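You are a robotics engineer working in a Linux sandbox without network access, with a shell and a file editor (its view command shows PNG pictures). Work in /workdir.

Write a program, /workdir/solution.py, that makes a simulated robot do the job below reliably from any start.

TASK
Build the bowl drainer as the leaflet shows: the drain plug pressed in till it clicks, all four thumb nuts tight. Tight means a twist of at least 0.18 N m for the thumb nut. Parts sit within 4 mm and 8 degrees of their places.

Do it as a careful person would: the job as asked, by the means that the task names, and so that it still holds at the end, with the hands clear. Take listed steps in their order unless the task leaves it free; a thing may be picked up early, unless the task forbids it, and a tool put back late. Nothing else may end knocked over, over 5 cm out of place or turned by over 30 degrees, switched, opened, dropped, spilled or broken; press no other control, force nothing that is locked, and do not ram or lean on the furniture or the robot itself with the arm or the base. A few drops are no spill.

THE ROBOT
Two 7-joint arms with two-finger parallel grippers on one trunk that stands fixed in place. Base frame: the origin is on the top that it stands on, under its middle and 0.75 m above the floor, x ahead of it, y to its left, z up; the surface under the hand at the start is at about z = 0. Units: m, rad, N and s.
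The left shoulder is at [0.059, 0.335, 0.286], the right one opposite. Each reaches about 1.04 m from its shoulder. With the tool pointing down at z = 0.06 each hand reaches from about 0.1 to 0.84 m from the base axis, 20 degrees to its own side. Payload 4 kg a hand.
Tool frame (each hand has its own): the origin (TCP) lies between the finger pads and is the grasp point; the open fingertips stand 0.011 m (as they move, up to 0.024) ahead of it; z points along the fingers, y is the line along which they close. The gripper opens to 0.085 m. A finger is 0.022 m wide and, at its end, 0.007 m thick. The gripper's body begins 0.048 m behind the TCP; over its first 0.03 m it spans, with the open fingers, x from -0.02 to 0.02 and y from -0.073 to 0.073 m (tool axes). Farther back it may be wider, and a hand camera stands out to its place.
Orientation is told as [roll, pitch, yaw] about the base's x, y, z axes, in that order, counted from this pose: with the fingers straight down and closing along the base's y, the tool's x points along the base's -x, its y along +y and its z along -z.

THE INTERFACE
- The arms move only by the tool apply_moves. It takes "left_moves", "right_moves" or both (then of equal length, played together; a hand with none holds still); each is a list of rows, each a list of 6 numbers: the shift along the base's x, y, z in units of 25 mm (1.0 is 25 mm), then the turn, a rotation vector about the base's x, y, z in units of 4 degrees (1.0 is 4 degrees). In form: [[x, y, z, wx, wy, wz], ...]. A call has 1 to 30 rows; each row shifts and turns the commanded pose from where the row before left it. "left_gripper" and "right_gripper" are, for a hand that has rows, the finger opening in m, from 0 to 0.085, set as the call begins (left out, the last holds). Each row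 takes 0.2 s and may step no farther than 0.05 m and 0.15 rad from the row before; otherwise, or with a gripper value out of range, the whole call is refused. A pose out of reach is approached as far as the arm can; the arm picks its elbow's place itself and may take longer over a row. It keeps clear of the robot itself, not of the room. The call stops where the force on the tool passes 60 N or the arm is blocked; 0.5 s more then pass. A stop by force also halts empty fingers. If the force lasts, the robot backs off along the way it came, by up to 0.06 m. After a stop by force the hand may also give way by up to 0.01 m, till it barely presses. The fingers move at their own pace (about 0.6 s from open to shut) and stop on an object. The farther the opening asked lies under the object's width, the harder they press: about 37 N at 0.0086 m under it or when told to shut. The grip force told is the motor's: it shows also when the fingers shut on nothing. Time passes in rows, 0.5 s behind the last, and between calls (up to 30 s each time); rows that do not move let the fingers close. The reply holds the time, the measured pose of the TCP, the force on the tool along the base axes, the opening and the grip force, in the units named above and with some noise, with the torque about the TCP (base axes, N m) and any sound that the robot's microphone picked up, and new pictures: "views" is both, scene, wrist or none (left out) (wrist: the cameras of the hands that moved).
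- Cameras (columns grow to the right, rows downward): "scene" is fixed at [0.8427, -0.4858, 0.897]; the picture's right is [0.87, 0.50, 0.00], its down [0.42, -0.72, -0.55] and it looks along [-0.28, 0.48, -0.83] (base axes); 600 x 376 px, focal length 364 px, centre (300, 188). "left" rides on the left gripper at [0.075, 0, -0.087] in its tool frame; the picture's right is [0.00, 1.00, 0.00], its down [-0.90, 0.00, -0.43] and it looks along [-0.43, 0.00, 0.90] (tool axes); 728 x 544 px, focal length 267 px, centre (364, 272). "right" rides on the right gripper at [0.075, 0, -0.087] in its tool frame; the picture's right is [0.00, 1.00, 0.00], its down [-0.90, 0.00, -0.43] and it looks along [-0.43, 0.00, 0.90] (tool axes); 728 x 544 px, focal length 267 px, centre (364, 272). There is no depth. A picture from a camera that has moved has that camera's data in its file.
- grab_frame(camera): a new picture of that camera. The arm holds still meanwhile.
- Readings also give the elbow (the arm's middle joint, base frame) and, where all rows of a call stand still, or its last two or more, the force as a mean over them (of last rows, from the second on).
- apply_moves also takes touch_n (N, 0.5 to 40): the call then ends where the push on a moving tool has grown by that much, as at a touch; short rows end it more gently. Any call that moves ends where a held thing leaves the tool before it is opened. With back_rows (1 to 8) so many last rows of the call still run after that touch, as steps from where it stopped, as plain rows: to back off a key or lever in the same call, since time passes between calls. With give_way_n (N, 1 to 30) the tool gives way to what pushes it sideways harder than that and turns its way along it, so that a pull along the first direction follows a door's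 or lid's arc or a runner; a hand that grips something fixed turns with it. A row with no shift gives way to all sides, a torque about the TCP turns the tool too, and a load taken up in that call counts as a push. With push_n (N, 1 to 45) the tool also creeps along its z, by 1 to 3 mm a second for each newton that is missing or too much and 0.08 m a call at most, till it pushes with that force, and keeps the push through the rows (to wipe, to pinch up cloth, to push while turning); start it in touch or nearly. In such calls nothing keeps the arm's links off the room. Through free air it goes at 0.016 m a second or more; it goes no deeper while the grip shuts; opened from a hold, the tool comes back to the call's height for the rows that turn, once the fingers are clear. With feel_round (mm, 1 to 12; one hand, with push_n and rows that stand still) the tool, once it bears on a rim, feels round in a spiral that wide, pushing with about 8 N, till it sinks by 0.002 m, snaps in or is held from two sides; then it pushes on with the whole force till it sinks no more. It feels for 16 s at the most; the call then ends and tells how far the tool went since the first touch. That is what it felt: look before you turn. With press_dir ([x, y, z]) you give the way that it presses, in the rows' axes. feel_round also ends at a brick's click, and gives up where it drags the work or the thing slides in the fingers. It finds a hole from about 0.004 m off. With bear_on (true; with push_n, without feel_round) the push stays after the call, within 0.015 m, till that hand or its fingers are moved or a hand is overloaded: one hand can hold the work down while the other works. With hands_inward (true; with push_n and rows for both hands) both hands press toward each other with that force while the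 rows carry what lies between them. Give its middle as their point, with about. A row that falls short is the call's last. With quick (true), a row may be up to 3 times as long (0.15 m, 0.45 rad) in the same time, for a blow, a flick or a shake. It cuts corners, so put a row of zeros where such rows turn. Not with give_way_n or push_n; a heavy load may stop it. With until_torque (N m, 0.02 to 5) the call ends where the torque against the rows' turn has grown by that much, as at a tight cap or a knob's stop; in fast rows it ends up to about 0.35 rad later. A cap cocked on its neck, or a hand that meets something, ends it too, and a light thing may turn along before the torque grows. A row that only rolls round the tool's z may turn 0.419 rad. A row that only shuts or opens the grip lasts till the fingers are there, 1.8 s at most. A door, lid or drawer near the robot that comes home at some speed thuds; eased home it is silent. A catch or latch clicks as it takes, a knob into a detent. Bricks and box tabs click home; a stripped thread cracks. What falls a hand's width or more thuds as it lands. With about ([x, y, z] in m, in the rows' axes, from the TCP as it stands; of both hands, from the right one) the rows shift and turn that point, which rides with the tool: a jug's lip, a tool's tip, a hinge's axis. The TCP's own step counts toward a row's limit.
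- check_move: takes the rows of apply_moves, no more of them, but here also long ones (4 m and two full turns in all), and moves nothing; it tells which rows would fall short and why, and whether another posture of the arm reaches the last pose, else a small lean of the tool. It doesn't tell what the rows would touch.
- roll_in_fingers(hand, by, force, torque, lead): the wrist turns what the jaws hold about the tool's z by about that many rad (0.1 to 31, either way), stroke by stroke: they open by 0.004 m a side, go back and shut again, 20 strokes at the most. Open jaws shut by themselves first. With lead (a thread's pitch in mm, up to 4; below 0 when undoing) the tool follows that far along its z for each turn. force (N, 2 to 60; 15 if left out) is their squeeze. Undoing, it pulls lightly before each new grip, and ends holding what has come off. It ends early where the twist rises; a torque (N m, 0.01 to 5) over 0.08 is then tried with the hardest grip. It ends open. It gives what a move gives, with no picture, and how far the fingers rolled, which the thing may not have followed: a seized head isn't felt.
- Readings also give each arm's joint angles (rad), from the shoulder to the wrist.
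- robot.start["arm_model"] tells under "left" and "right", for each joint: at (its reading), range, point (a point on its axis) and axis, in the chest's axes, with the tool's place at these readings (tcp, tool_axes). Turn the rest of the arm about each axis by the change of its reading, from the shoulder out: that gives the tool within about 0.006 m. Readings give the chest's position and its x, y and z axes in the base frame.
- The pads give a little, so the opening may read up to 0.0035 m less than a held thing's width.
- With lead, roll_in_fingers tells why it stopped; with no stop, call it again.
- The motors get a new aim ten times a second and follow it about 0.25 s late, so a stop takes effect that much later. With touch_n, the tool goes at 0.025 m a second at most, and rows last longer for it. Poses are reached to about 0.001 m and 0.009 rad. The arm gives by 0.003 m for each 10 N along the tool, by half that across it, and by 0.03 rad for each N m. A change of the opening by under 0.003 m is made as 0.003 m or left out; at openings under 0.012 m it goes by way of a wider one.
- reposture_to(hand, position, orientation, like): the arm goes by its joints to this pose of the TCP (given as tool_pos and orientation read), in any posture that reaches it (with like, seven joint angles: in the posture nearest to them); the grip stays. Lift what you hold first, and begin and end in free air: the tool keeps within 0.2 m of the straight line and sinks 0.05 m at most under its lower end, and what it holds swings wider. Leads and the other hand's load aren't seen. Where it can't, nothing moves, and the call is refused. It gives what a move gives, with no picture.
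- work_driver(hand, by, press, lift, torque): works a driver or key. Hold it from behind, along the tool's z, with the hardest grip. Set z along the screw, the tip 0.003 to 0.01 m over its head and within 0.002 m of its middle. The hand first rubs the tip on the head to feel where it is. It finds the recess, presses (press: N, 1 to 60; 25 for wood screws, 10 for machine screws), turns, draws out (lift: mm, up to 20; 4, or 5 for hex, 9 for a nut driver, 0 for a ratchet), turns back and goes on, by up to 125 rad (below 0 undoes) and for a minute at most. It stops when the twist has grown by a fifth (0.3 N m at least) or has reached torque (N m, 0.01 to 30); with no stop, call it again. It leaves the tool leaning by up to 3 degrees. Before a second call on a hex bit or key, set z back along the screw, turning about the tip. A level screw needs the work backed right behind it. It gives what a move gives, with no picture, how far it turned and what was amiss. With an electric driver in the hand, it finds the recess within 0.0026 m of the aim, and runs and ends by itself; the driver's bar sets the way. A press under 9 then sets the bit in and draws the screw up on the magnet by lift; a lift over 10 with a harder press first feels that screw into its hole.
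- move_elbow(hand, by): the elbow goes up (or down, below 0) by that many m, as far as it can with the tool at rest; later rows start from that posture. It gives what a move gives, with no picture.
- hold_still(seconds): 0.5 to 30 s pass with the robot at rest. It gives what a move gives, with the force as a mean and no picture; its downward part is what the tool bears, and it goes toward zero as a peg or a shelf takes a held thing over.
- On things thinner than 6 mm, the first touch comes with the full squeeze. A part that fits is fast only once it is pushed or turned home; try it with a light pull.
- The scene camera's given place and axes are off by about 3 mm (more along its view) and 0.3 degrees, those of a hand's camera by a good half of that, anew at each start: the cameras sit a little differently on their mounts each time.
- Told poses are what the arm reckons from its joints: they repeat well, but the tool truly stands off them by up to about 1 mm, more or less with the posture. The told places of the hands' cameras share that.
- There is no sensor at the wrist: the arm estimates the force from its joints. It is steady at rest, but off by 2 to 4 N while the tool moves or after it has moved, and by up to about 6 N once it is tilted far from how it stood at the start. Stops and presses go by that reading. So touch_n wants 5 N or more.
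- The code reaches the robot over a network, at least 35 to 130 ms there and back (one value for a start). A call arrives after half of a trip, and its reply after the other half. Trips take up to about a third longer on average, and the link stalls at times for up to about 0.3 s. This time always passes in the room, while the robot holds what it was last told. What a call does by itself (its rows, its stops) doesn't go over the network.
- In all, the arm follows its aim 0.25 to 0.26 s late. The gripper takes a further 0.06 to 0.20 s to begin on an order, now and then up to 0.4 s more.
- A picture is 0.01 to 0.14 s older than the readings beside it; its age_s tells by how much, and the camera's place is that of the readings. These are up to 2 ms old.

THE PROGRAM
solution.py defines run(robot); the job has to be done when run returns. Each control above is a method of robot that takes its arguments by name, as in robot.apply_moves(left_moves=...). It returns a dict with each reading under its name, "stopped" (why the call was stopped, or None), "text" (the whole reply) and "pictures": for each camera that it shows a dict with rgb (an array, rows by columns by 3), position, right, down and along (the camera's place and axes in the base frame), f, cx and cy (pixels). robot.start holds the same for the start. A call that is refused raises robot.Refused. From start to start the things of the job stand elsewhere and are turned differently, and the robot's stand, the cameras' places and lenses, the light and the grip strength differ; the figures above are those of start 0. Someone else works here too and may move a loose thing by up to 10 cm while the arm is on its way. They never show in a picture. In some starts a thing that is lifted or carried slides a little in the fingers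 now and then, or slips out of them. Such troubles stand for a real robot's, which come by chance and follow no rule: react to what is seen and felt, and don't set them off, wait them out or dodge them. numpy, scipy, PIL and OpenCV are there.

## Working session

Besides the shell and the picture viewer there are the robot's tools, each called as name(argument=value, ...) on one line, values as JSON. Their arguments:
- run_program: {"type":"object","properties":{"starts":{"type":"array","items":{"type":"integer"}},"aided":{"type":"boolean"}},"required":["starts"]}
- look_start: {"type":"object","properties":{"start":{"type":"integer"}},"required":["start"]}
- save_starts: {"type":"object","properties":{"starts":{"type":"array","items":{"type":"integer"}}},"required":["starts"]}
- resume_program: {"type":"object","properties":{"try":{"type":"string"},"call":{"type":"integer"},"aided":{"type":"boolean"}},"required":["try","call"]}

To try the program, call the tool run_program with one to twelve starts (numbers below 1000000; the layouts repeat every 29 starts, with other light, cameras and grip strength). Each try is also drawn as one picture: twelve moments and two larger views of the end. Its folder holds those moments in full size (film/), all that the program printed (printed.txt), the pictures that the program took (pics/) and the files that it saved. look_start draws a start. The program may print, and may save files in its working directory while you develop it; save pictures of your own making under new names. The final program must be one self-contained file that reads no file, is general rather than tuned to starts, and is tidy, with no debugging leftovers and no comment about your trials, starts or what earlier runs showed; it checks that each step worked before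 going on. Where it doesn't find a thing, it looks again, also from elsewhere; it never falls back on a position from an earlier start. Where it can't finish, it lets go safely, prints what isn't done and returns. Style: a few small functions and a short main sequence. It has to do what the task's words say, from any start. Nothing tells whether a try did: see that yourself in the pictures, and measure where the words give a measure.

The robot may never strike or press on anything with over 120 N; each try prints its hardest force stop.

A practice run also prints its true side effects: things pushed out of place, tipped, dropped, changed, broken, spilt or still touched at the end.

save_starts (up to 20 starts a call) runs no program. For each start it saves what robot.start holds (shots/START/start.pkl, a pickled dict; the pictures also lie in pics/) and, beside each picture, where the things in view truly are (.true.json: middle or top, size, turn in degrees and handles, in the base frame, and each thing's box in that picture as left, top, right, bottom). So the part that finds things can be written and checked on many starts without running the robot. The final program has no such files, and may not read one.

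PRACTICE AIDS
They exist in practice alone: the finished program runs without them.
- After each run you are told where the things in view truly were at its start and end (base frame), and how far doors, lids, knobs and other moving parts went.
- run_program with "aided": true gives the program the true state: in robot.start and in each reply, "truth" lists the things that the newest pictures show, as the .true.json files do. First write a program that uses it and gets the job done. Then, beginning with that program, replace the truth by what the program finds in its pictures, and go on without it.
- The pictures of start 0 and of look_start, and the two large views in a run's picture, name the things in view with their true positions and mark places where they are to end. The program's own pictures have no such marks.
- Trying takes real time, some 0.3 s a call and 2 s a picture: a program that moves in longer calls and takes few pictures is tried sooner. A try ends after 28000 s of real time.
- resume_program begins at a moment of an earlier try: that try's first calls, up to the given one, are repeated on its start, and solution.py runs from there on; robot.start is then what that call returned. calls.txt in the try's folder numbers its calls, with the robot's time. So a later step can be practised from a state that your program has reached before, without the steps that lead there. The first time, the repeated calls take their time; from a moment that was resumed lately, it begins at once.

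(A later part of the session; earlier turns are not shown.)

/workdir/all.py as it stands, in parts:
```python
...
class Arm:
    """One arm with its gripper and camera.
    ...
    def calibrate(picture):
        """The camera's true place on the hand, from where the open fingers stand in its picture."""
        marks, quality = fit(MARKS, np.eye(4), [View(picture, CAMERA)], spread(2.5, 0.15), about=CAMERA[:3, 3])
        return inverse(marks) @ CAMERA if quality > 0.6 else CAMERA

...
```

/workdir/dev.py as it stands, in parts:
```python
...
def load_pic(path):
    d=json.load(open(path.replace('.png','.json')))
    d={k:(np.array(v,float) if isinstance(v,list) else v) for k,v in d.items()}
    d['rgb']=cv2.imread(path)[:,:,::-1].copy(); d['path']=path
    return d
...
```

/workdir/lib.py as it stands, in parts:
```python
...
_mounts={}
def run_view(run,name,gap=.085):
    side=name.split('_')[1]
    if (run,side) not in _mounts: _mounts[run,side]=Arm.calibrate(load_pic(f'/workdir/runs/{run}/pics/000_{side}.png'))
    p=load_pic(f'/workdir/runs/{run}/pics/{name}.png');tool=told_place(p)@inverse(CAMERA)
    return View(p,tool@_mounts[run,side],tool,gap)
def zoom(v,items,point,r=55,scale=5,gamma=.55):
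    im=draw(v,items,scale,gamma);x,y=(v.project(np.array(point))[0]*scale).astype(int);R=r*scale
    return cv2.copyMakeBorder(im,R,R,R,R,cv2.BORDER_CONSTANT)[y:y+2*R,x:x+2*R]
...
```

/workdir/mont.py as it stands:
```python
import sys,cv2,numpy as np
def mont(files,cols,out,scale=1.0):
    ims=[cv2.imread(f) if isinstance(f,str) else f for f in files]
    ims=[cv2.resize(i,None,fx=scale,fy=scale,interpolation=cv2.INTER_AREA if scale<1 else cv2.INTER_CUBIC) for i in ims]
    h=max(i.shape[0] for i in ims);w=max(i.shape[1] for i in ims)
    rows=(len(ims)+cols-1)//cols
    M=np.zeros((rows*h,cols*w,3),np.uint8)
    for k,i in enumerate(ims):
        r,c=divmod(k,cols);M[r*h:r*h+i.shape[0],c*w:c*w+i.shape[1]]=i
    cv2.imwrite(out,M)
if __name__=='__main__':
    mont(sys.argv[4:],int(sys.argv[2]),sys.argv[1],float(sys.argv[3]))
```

```bash
cd /workdir; cut -c1-260 runs/016_start31351/printed.txt | sed 's/ q\[.*//' | head -130; grep -E "=====|DEV|plan|Once more|Stopped|HIT|RESULT|END|short|Error|Trace|\*\*|rack |inspect|relocate" v/rk11.txt | cut -c1-200
```

```text
['arm_model', 'chest axes', 'chest position', 'left_elbow', 'left_finger_force', 'left_finger_gap', 'left_force', 'left_joint angles', 'left_moment', 'left_orientation', 'left_tool_pos', 'pictures', "right joints allow a turn about the tool's z of", 'right_elb
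===== wire shelf real 0 call 0
#1 t472.9 [0.1+3.6s] apply {'right_moves': 3, 'right_gripper': 0.085}   @ p[443, -84, 235]
#2 t474.1 [0.0+10.4s] apply {'right_moves': 3, 'views': 'wrist'}   @ p[442, -84, 236]
   find wire shelf []
#3 t493.8 [18.8+14.7s] apply {'right_moves': 3, 'right_gripper': 0.085}   @ p[386, -50, 236]
#4 t495.0 [0.0+3.0s] apply {'right_moves': 3, 'views': 'wrist'}   @ p[387, -50, 236]
   find wire shelf [(0.32, [461, -101, 18], 0)]
#5 t518.8 [22.0+20.6s] apply {'right_moves': 5, 'right_gripper': 0.085}   @ p[516, -50, 236]
#6 t520.0 [0.0+3.0s] apply {'right_moves': 3, 'views': 'wrist'}   @ p[516, -51, 235]
   find wire shelf [(0.32, [458, -100, 18], 0)]
#7 t545.1 [23.5+18.1s] apply {'right_moves': 4, 'right_gripper': 0.085}   @ p[478, -149, 275]
#8 t546.4 [0.0+2.5s] apply {'right_moves': 3, 'views': 'wrist'}   @ p[478, -150, 277]
#9 t548.6 [0.1+1.9s] apply {'right_moves': 4, 'right_gripper': 0.085}   @ p[426, -70, 276]
#10 t549.8 [0.0+2.7s] apply {'right_moves': 3, 'views': 'wrist'}   @ p[426, -71, 276]
#11 t551.3 [0.1+1.3s] apply {'right_moves': 4, 'right_gripper': 0.085}   @ p[474, 31, 276]
#12 t552.5 [0.0+2.2s] apply {'right_moves': 3, 'views': 'wrist'}   @ p[474, 30, 276]
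   rack wire shelf 0 [(0.71, [-26, 2, 37], 4), (0.23, [-7, 43, 105], 4), (0.23, [-11, 35, 122], 11), (0.23, [-14, 36, 117], 11)]
#13 t568.3 [13.6+9.3s] apply {'right_moves': 6, 'right_gripper': 0.085}   @ p[477, -149, 276]
#14 t569.5 [0.0+2.3s] apply {'right_moves': 3, 'views': 'wrist'}   @ p[478, -150, 276]
#15 t571.8 [0.1+2.0s] apply {'right_moves': 4, 'right_gripper': 0.085}   @ p[426, -71, 276]
#16 t573.0 [0.0+2.2s] apply {'right_moves': 3, 'views': 'wrist'}   @ p[427, -71, 276]
#17 t574.6 [0.1+1.3s] apply {'right_moves': 4, 'right_gripper': 0.085}   @ p[475, 30, 276]
#18 t575.9 [0.0+2.1s] apply {'right_moves': 3, 'views': 'wrist'}   @ p[475, 30, 277]
   inspect wire hoop q0.66 d[ 0.4 -0.1  1.6] r[-6.7 -0.5  0. ] err [-0.8 -0.3 -0.5] tilt 7/7
   inspect wire hoop q0.68 d[-0.4  0.4 -0.2] r[ 1.  -0.1 -1. ] err [-1.2  0.6 -0.2] tilt 1/0
   inspect wire hoop q0.25 d[-2.  -3.5 -1.8] r[0.2 2.4 1.1] err [-2.   7.2 -4.9] tilt 3/19
   rack wire hoop 0 [(0.77, [6, 0, 48], 18), (0.77, [7, 0, 48], 18), (0.77, [6, 0, 48], 18), (0.77, [6, 0, 48], 18)]
   rack wire hoop 0 [(0.66, [-83, 0, 48], 7), (0.66, [-83, 0, 48], 7), (0.66, [-83, 0, 48], 7), (0.66, [-83, 0, 48], 7)]
   plan wire shelf 6.39 right relay
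#19 t607.2 [30.7+19.0s] apply {'right_moves': 6, 'right_gripper': 0.085}   @ p[471, -58, 136]
#20 t608.2 [0.0+1.4s] move_ {'hand': 'right', 'by': 0.0171}   @ p[471, -58, 136]
#21 t609.4 [0.0+2.4s] apply {'right_moves': 3, 'views': 'wrist'}   @ p[472, -58, 120]
   relocate wire shelf q0.69 d[ 0.4  0.1 -0.5] r[-0.1 -0.1 -0. ] err [-0.3  0.3  0.6] tilt 4/4
#22 t616.9 [6.4+4.8s] apply {'right_moves': 1, 'right_gripper': 0.062}   @ p[472, -58, 120]
#23 t620.1 [0.0+4.4s] apply {'right_moves': 13, 'touch_n': 9}   @ p[472, -57, 59]
#24 t621.8 [0.0+3.1s] apply {'right_moves': 1, 'right_gripper': 0.038}   @ p[472, -56, 60]
#25 t622.9 [0.0+2.3s] move_ {'hand': 'right', 'by': 0.016}   @ p[472, -56, 60]
#26 t627.7 [0.1+7.7s] apply {'right_moves': 20}   @ p[564, -390, 58]
#27 t628.9 [0.0+10.6s] apply {'right_moves': 3, 'views': 'wrist'}   @ p[565, -388, 51]
   load q0.71 d[ 0.4 -0.1 -0.8] r[ 0.6 -0.4 -0.2] err [ 1.  -0.2  1.1] tilt 1/1
   load q0.72 d[ 0.4 -0.1 -0.9] r[ 0.6 -0.4 -0.2] err [ 1.1 -0.2  1.2] tilt 1/1
#28 t631.0 [0.2+3.5s] apply {'right_moves': 8, 'touch_n': 6} stopped in row 6 (right hand): the force on the tool changed by as much as was asked  @ p[564, -388, 45]
#29 t632.1 [0.0+2.1s] apply {'right_moves': 1, 'right_gripper': 0.0572}   @ p[564, -388, 45]
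#30 t633.7 [0.0+3.3s] apply {'right_moves': 5, 'views': 'wrist'}   @ p[564, -387, 74]
===== wire shelf real 284 call 30
#31 t637.8 [0.2+3.8s] apply {'right_moves': 16, 'right_gripper': 0.085}   @ p[477, -150, 276]
#32 t639.0 [0.0+2.2s] apply {'right_moves': 3, 'views': 'wrist'}   @ p[479, -150, 276]
#33 t640.5 [0.1+1.2s] apply {'right_moves': 4, 'right_gripper': 0.085}   @ p[425, -71, 276]
#34 t641.7 [0.0+2.4s] apply {'right_moves': 3, 'views': 'wrist'}   @ p[427, -71, 276]
#35 t643.2 [0.1+1.2s] apply {'right_moves': 4, 'right_gripper': 0.085}   @ p[474, 31, 275]
#36 t644.4 [0.0+2.2s] apply {'right_moves': 3, 'views': 'wrist'}   @ p[475, 30, 277]
   inspect wire hoop q0.06 d[-0.9 -7.  -0.7] r[-7.8 -0.1  0.2] err [-2.4 50.7 -0.7] tilt 8/0
   rack wire hoop 0 [(0.37, [-87, 0, 47], 0), (0.37, [-87, 0, 47], 0), (0.37, [-87, 0, 47], 0), (0.36, [-6, -81, 40], 6)]
   rack wire hoop 0.3 [(0.37, [-87, 0, 47], 0), (0.37, [-87, 0, 47], 0), (0.37, [-87, 0, 47], 0), (0.36, [-6, -81, 40], 6)]
   rack wire hoop 0.6 [(0.37, [-87, 0, 47], 0), (0.37, [8, -84, 66], 59), (0.37, [-87, 0, 47], 0), (0.37, [-87, 0, 47], 0)]
===== wire hoop real 372 call 36
#37 t677.0 [75.1+22.4s] apply {'right_moves': 6, 'right_gripper': 0.085}   @ p[425, -88, 150]
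#38 t678.2 [0.0+3.1s] apply {'right_moves': 3, 'views': 'wrist'}   @ p[425, -89, 149]
   find wire hoop []
   gone wire hoop [465.6 -43.7  48.4]
   find wire hoop [(0.5, [464, -38, 41], 6), (0.38, [541, -65, 40], 95), (0.41, [540, -60, 40], 8)]
#39 t687.5 [7.9+6.2s] apply {'right_moves': 5, 'right_gripper': 0.085}   @ p[378, -70, 153]
#40 t688.5 [0.0+0.8s] move_ {'hand': 'right', 'by': 0.016}   @ p[378, -70, 153]
#41 t689.7 [0.0+2.3s] apply {'right_moves': 3, 'views': 'wrist'}   @ p[378, -69, 150]
   find wire hoop [(0.63, [463, -37, 46], 0), (0.36, [465, -38, 41], 89), (0.38, [461, -38, 42], 94), (0.32, [389, -22, 42], 10)]
#42 t700.1 [9.4+6.7s] move_ {'hand': 'right', 'by': 0.0156}   @ p[378, -69, 149]
#43 t702.5 [0.1+2.2s] apply {'right_moves': 5, 'right_gripper': 0.085}   @ p[508, -70, 158]
#44 t703.7 [0.0+2.4s] apply {'right_moves': 3, 'views': 'wrist'}   @ p[508, -69, 150]
   find wire hoop [(0.66, [463, -37, 46], 0), (0.4, [461, -37, 41], 94), (0.34, [475, -37, 39], 94), (0.39, [461, -38, 41], 97)]
#45 t715.0 [8.5+7.7s] apply {'right_moves': 8, 'right_gripper': 0.085}   @ p[478, -164, 276]
#46 t716.2 [0.0+2.7s] apply {'right_moves': 3, 'views': 'wrist'}   @ p[478, -164, 277]
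#47 t717.8 [0.1+1.4s] apply {'right_moves': 4, 'right_gripper': 0.085}   @ p[426, -84, 277]
#48 t719.0 [0.0+2.3s] apply {'right_moves': 3, 'views': 'wrist'}   @ p[426, -84, 277]
#49 t720.5 [0.1+1.4s] apply {'right_moves': 4, 'right_gripper': 0.085}   @ p[474, 17, 276]
#50 t721.7 [0.0+2.4s] apply {'right_moves': 3, 'views': 'wrist'}   @ p[474, 16, 276]
   rack wire hoop 0 [(0.65, [17, 0, 46], 0), (0.64, [17, 0, 46], 0), (0.64, [17, 0, 46], 0), (0.64, [17, 0, 46], 0)]
#51 t734.1 [10.4+8.4s] apply {'right_moves': 8, 'right_gripper': 0.085}   @ p[378, -209, 209]
#52 t735.8 [0.0+2.7s] apply {'right_moves': 5, 'views': 'wrist'}   @ p[378, -209, 150]
   find wire hoop [(0.31, [532, -305, 44], 97), (0.31, [389, -121, 39], 11), (0.36, [553, -48, 40], 0), (0.31, [388, -111, 36], 11)]
#53 t745.3 [7.6+7.0s] apply {'right_moves': 7, 'right_gripper': 0.085}   @ p[507, -209, 192]
#54 t746.7 [0.0+2.5s] apply {'right_moves': 4, 'views': 'wrist'}   @ p[508, -209, 150]
   find wire hoop [(0.36, [547, -55, 39], 11)]
#55 t753.6 [3.9+4.9s] apply {'right_moves': 11, 'right_gripper': 0.085}   @ p[392, 57, 208]
#56 t754.6 [0.0+1.6s] move_ {'hand': 'right', 'by': 0.017}   @ p[392, 56, 208]
#57 t756.2 [0.0+10.0s] apply {'right_moves': 5, 'views': 'wrist'}   @ p[393, 57, 150]
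   find wire hoop [(0.32, [362, 88, 40], 96), (0.31, [362, 98, 40], 96), (0.55, [385, 47, 39], 9), (0.32, [362, 109, 40], 96), (0.5, [479, 103, 40], 10), (0.33, [362, 126, 40], 96), (0.3, [375, 101, 47], 17)]
#58 t761.1 [4.0+3.3s] move_ {'hand': 'right', 'by': 0.0158}   @ p[392, 57, 150]
#59 t763.2 [0.1+1.8s] apply {'right_moves': 7, 'right_gripper': 0.085}   @ p[523, 56, 207]
#60 t764.8 [0.0+2.6s] apply {'right_moves': 5, 'views': 'wrist'}   @ p[521, 57, 151]
   find wire hoop [(0.42, [504, 104, 38], 11), (0.41, [508, 104, 40], 10)]
#61 t772.6 [5.0+5.2s] apply {'right_moves': 8, 'right_gripper': 0.085}   @ p[638, -69, 198]
#62 t774.0 [0.0+9.6s] apply {'right_moves': 4, 'views': 'wrist'}   @ p[638, -69, 150]
   find wire hoop []
#63 t783.6 [8.0+6.4s] apply {'right_moves': 5, 'right_gripper': 0.085}   @ p[638, -210, 150]
#64 t784.8 [0.0+2.3s] apply {'right_moves': 3, 'views': 'wrist'}   @ p[638, -209, 150]
   find wire hoop [(0.41, [687, -304, 40], 99), (0.39, [687, -262, 39], 5), (0.42, [687, -307, 39], 5), (0.38, [587, -305, 40], 96), (0.36, [570, -306, 40], 96)]
#65 t793.1 [4.8+6.7s] apply {'right_moves': 11, 'right_gripper': 0.085}   @ p[378, -349, 198]
#66 t794.5 [0.0+11.7s] apply {'right_moves': 4, 'views': 'wrist'}   @ p[378, -349, 150]
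   find wire hoop [(0.62, [556, -408, 40], 0), (0.32, [536, -434, 12], 95)]
#67 t802.3 [5.6+5.1s] apply {'right_moves': 5, 'right_gripper': 0.085}   @ p[507, -350, 150]
#68 t803.5 [0.0+2.3s] apply {'right_moves': 3, 'views': 'wrist'}   @ p[508, -349, 150]
   find wire hoop [(0.62, [556, -408, 40], 0), (0.62, [556, -408, 40], 0), (0.4, [687, -324, 40], 91), (0.31, [689, -210, 34], 0), (0.39, [687, -302, 40], 95)]
#69 t814.4 [4.6+9.8s] apply {'right_moves': 28}   @ p[408, -614, 360]
#70 t815.6 [0.0+1.5s] move_ {'hand': 'right', 'by': 0.017}   @ p[408, -614, 360]
#71 t816.6 [0.0+1.2s] apply {'right_moves': 2}   @ p[407, -615, 361]
#72 t823.7 [0.1+6.3s] apply {'left_moves': 30, 'left_gripper': 0.085}   @ p[645, 140, 156]
#73 t824.5 [0.0+0.8s] apply {'left_moves': 1, 'left_gripper': 0.085}   @ p[654, 123, 151]
#74 t825.6 [0.0+0.9s] move_ {'hand': 'left', 'by': 0.0197}   @ p[653, 123, 150]
#75 t826.8 [0.0+9.8s] apply {'left_moves': 3, 'views': 'wrist'}   @ p[653, 123, 150]
   find wire hoop [(0.42, [684, 11, 38], 101), (0.41, [685, 44, 40], 98), (0.45, [685, 56, 40], 93), (0.31, [685, 3, 33], 101), (0.33, [686, 114, 40], 0), (0.38, [682, 1, 40], 96), (0.31, [686, 48, 40], 0), (0.35, [681, 157, 40], 96), (0.3, [686, 51, 40], 0)]
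#76 t837.7 [4.3+10.0s] apply {'left_moves': 30}   @ p[417, 599, 353]
#77 t838.5 [0.0+1.6s] apply {'left_moves': 1}   @ p[409, 615, 360]
#78 t839.8 [0.0+1.1s] move_ {'hand': 'left', 'by': 0.0189}   @ p[410, 615, 360]
#79 t840.8 [0.0+1.2s] apply {'left_moves': 2}   @ p[409, 615, 360]
#80 t847.5 [0.1+6.2s] apply {'right_moves': 30, 'right_gripper': 0.085}   @ p[622, -423, 201]
#81 t849.9 [0.0+2.3s] apply {'right_moves': 9, 'right_gripper': 0.085}   @ p[689, -364, 151]
#82 t851.3 [0.0+1.2s] move_ {'hand': 'right', 'by': 0.0311}   @ p[689, -364, 151]
#83 t852.5 [0.0+10.0s] apply {'right_moves': 3, 'views': 'wrist'}   @ p[690, -363, 150]
   find wire hoop [(0.31, [563, -301, 40], 96), (0.32, [540, -301, 40], 96), (0.65, [556, -408, 40], 0), (0.35, [585, -371, 40], 96), (0.4, [675, -301, 40], 0), (0.34, [675, -257, 40], 0), (0.65, [556, -408, 40], 0)]
DEV STUCK DEV long search
#84 t864.8 [5.7+11.8s] apply {'right_moves': 30}   @ p[476, -555, 310]
#85 t867.2 [0.0+2.0s] apply {'right_moves': 9}   @ p[409, -614, 359]
#86 t868.9 [0.0+1.3s] move_ {'hand': 'right', 'by': 0.0262}   @ p[409, -614, 359]
#87 t869.9 [0.0+0.9s] apply {'right_moves': 2}   @ p[408, -614, 360]
END real 700 in calls 419 calls 87 pics 31
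===== wire shelf real 0 call 0
   plan wire shelf 1.26 right 
   relocate wire shelf q0.86 d[-0.   0.1  0. ] r[-0.  0. -0.] err [-0.   0.1  0. ] tilt 0/0
** fell on rack wire shelf [-47.    0.4  23.9] 0.9942526197928838
Once more, as the wire shelf slipped out of the fingers.
===== wire shelf real 3 call 12
   rack wire shelf 0 [(0.58, [-46, 0, 36], 6), (0.58, [-46, 0, 36], 6), (0.58, [-46, 0, 36], 6), (0.42, [-24, 4, 35], 5)]
   inspect wire hoop q0.29 d[-0.2 12.  -2.1] r[ 8.5 -0.3  0.9] err [-0.3 -4.  -2. ] tilt 9/0
   inspect wire hoop q0.49 d[0.2 0.5 0.7] r[ 2.9  0.1 -0.3] err [ 0.2 -1.2  1.2] tilt 3/0
   inspect wire hoop q0.60 d[ 0.4 -0.3 -0.6] r[-0.9 -0.7 -0.1] err [-0.1  0.3 -0.2] tilt 1/0
   rack wire hoop 0 [(0.65, [-76, 0, 46], 0), (0.64, [-76, 0, 46], 0), (0.64, [-76, 0, 46], 0), (0.61, [-76, 0, 46], 0)]
   rack wire hoop 0 [(0.49, [-36, 0, 47], 3), (0.49, [-36, 0, 47], 3), (0.49, [-36, 0, 47], 3), (0.49, [-36, 0, 47], 3)]
   rack wire hoop 0.3 [(0.49, [-36, 0, 47], 3), (0.49, [-36, -1, 47], 3), (0.49, [-36, 0, 47], 3), (0.49, [-36, 0, 47], 3)]
   rack wire hoop 0.6 [(0.49, [-36, 0, 47], 3), (0.49, [-36, -1, 47], 3), (0.49, [-36, 0, 47], 3), (0.49, [-36, 0, 47], 3)]
   plan wire shelf 5.55 right relay
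   relocate wire shelf q0.55 d[-0.2 -0.2 -0.6] r[-0.1  0.3  0. ] err [-0.   0.2  0. ] tilt 6/6
** HIT hand-wire hoop
** HIT hand-wire hoop
Once more, as the fingers missed the wire shelf.
===== wire shelf real 134 call 37
   inspect wire hoop q0.61 d[ 0.2 -0.3 -0.4] r[-0.9 -0.5 -0.1] err [-0.2  0.3  0.1] tilt 1/0
   rack wire hoop 0 [(0.51, [-36, -1, 48], 3), (0.51, [-36, -1, 47], 3), (0.5, [-36, -1, 48], 3), (0.5, [-36, -1, 47], 3)]
   rack wire hoop 0.3 [(0.51, [-36, -1, 48], 3), (0.51, [-36, -1, 48], 3), (0.51, [-36, -1, 47], 3), (0.5, [-36, -1, 48], 3)]
   rack wire hoop 0.6 [(0.51, [-36, -1, 48], 3), (0.51, [-36, -1, 48], 3), (0.51, [-36, -1, 47], 3), (0.5, [-36, -1, 48], 3)]
   plan wire shelf 6.96 right relay
   relocate wire shelf q0.58 d[ 0.  -0.   0.1] r[ 0.   0.1 -0. ] err [0.  0.2 0.1] tilt 6/6
** HIT hand-wire hoop
Once more, as the fingers missed the wire shelf.
===== wire shelf real 221 call 50
   inspect wire hoop q0.68 d[0.2 0.1 0.5] r[-0.1 -0.5  0. ] err [-0.1  0.1  1.1] tilt 1/0
   plan wire shelf 6.78 right relay
   relocate wire shelf q0.59 d[0.1 0.  0.1] r[-0.1 -0.1  0. ] err [0.1 0.2 0.2] tilt 6/6
===== wire shelf real 241 call 66
   inspect wire hoop q0.64 d[ 0.3 -0.2 -1.1] r[-0.7 -0.8 -0.4] err [-0.2  0.4 -0.7] tilt 1/0
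===== wire hoop real 244 call 72
   plan wire hoop 6.73 right 
   relocate wire hoop q0.87 d[ 0.   0.  -0.1] r[ 0.3 -0.1  0. ] err [0.1 0.1 0.4] tilt 0/0
** HIT hand-wire hoop
Once more, as the fingers missed the wire hoop.
===== wire hoop real 247 call 79
   plan wire hoop 7.52 right 
   relocate wire hoop q0.89 d[-0.4 -0.   0.3] r[ 0.  -0.   0.2] err [-0.2  0.1  0.7] tilt 0/0
** HIT hand-wire hoop
Once more, as the fingers missed the wire hoop.
===== wire hoop real 301 call 86
   plan wire hoop 11.66 right relay
   relocate wire hoop q0.80 d[ 0.3 -0.  -0.8] r[-0.1 -0.4 -0.1] err [-0.1  0.1 -0.2] tilt 0/0
** HIT hand-rack leg
Once more, as the fingers missed the wire hoop.
===== wire hoop real 362 call 94
   plan wire hoop 9.44 right 
   relocate wire hoop q0.88 d[0.3 0.  1. ] r[ 0.1  0.4 -0.1] err [0.5 0.1 0.8] tilt 0/0
** HIT hand-wire hoop
Once more, as the fingers missed the wire hoop.
===== wire hoop real 413 call 101
   plan wire hoop 11.27 right 
   relocate wire hoop q0.92 d[-0.8  0.1 -0.3] r[0.  0.  0.1] err [-0.3  0.1  0.5] tilt 0/0
** HIT hand-wire hoop
Once more, as the fingers missed the wire hoop.
===== wire hoop real 486 call 108
   plan wire hoop 14.72 right 
   relocate wire hoop q0.88 d[ 0.7 -0.1  0. ] r[-0.  -0.  -0.1] err [ 0.3 -0.   0.5] tilt 0/0
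** HIT hand-wire hoop
Once more, as the fingers missed the wire hoop.
===== wire hoop real 611 call 115
   plan wire hoop 16.72 right 
   relocate wire hoop q0.96 d[-0.4  0.   0.2] r[0.  0.  0.1] err [-0.1  0.   0.7] tilt 0/0
** HIT hand-wire hoop
Once more, as the fingers missed the wire hoop.
===== wire hoop real 747 call 122
   plan wire hoop 20.24 right 
   relocate wire hoop q0.88 d[ 0.4 -0.7 -1.2] r[-3.  -1.   0.5] err [ 0.4 -0.1  0.5] tilt 0/0
Once more, as the wire hoop lies otherwise than it seemed.
===== wire hoop real 887 call 124
   plan wire hoop 12.73 right relay
   relocate wire hoop q0.79 d[ 0.  -0.1 -0.9] r[-0.2  0.2 -0.1] err [ 0.1  0.1 -0.2] tilt 0/0
** HIT hand-rack leg
Once more, as the fingers missed the wire hoop.
===== wire hoop real 948 call 131
   plan wire hoop 13.65 right relay
#132 t283.2 [63.4+0.0s] apply {'right_moves': 14, 'right_gripper': 0.085}  row fell short 0.69 2.06 2.64 
   short d[-1.6 -2.8  1.5] r[-5.  -3.7 -4.8] F [0 0 0] M [0 0 0] gap 85.0 j7 2.54
#133 t284.2 [0.0+0.0s] apply {'right_moves': 6}  row fell short 0.68 2.09 2.49 
#135 t290.9 [0.1+0.0s] apply {'right_moves': 8, 'right_gripper': 0.085}  row fell short 0.69 2.06 2.64 
   short d[-0.  -0.  24.7] r[ 0.1 -6.9 -0. ] F [0 0 0] M [0 0 0] gap 85.0 j7 2.64
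Once more, as the right arm does not get there.
===== wire hoop real 1011 call 135
   plan wire hoop 14.14 right relay
#136 t295.0 [126.3+0.0s] apply {'right_moves': 24, 'right_gripper': 0.085}  row fell short 0.68 2.04 0.72 
   short d[-0. -0.  0.] r[57.  -2.3 53.6] F [0 0 0] M [0 0 0] gap 85.0 j7 0.86
#137 t295.8 [0.0+0.0s] apply {'right_moves': 6}  row fell short 0.69 2.08 0.84 
#139 t302.5 [0.0+0.0s] apply {'right_moves': 8, 'right_gripper': 0.085}  row fell short 0.69 2.06 -0.50 
   short d[-0.  -0.  24.7] r[ 0.  -6.9 -0. ] F [0 0 0] M [0 0 0] gap 85.0 j7 -0.50
Once more, as the right arm does not get there.
===== wire hoop real 1137 call 139
   plan wire hoop 14.48 right relay
   relocate wire hoop q0.77 d[ 0.   0.3 -0.2] r[ 0.2 -0.2  0.6] err [-0.   0.2 -0.4] tilt 0/0
** HIT hand-rack leg
Once more, as the fingers missed the wire hoop.
===== wire hoop real 1268 call 146
   plan wire hoop 17.84 right relay
   relocate wire hoop q0.87 d[ 0.  -0.1  0.3] r[ 0.  -0.  -0.4] err [ 0.   0.1 -0.1] tilt 0/0
** HIT hand-rack leg
Once more, as the fingers missed the wire hoop.
===== wire hoop real 1379 call 153
   plan wire hoop 20.32 right relay
   relocate wire hoop q0.79 d[ 0.1  0.2 -0.1] r[-0.  -0.   0.2] err [ 0.1  0.3 -0.3] tilt 0/0
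** HIT hand-rack leg
Once more, as the fingers missed the wire hoop.
===== wire hoop real 1474 call 160
```

View /workdir/runs/016_start31351/film.png

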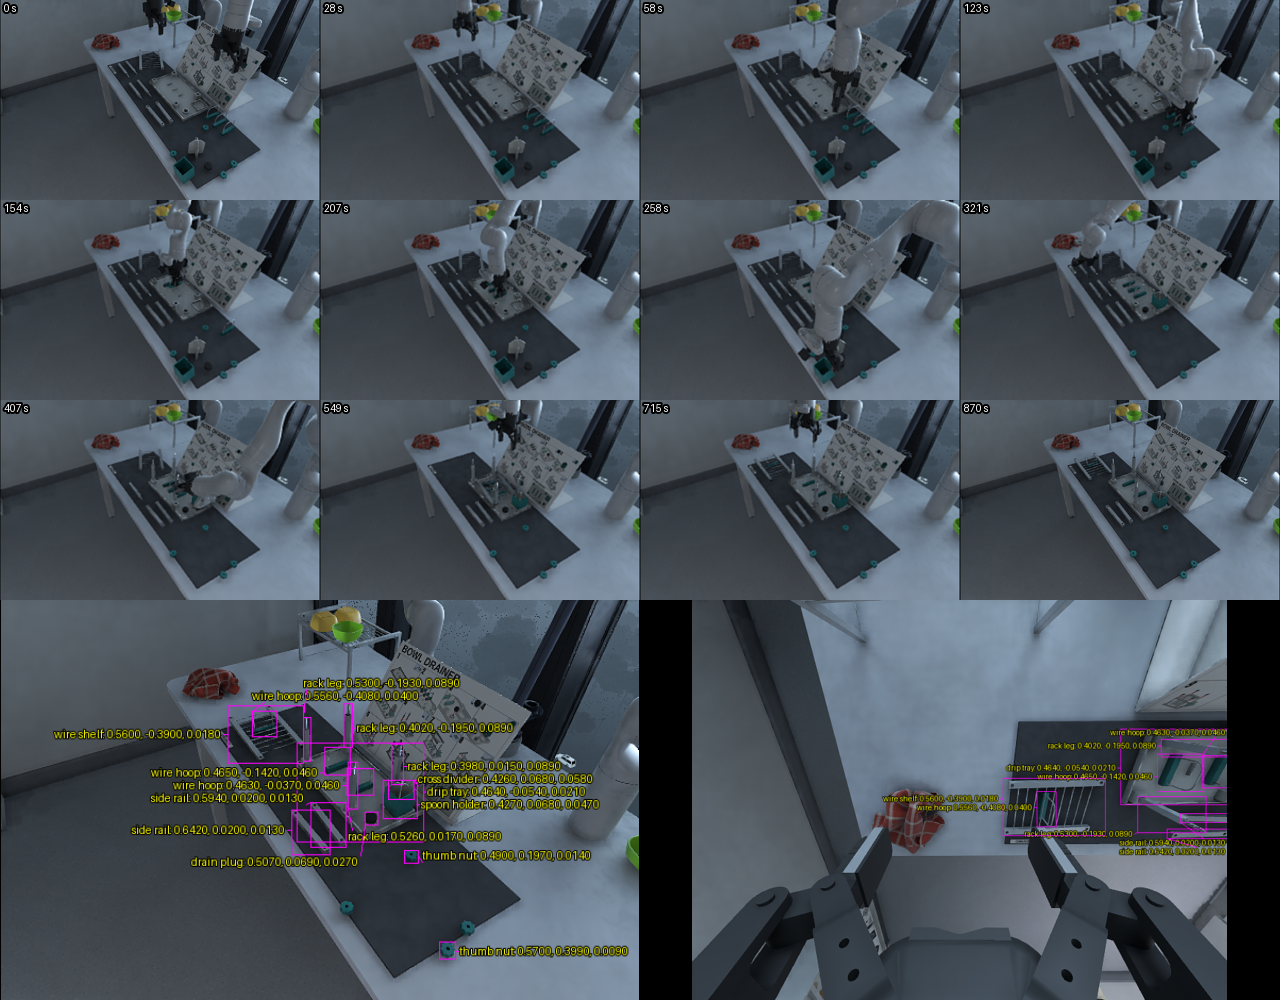

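```bash
cd /workdir; pkill -f mock.py; cat > t44.py <<'E'
from lib import *
import lib
run='016_start31351'
for s in('left','right'): lib._mounts[run,s]=Arm.calibrate(load_pic(f'/workdir/runs/015_start31351/pics/000_{s}.png'))
files=sorted(f[:-4] for f in os.listdir(f'runs/{run}/pics') if f.endswith('.png'));print(files)
calls=[int(l[1:].split()[0]) for l in open(f'/workdir/runs/{run}/printed.txt') if l.startswith('#') and "'views'" in l]
cp=dict(zip(calls[::-1],files[::-1]));print(cp)
ims=[zoom(run_view(run,cp[c]),[],p,r=r,scale=s) for c,p,r,s in ((21,[.465,-.09,.04],120,2),(27,[.556,-.4,.04],240,1),(30,[.556,-.408,.03],240,1),(66,[.556,-.408,.03],60,4),(68,[.556,-.408,.03],80,3),(83,[.556,-.408,.03],80,3))]
mont(ims,3,'v/a.png')
E
python3 t44.py
```

```text
['224_right', '227_right', '229_right', '232_right', '235_right', '237_right', '239_right', '241_right', '243_right', '247_right', '253_right', '256_right', '258_right', '261_right', '263_right', '266_right', '269_right', '272_right', '275_right', '277_right', '279_right', '281_right', '283_right', '287_right', '290_right', '292_right', '294_right', '296_right', '299_right', '306_left', '315_right']
{83: '315_right', 75: '306_left', 68: '299_right', 66: '296_right', 64: '294_right', 62: '292_right', 60: '290_right', 57: '287_right', 54: '283_right', 52: '281_right', 50: '279_right', 48: '277_right', 46: '275_right', 44: '272_right', 41: '269_right', 38: '266_right', 36: '263_right', 34: '261_right', 32: '258_right', 30: '256_right', 27: '253_right', 21: '247_right', 18: '243_right', 16: '241_right', 14: '239_right', 12: '237_right', 10: '235_right', 8: '232_right', 6: '229_right', 4: '227_right', 2: '224_right'}
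```

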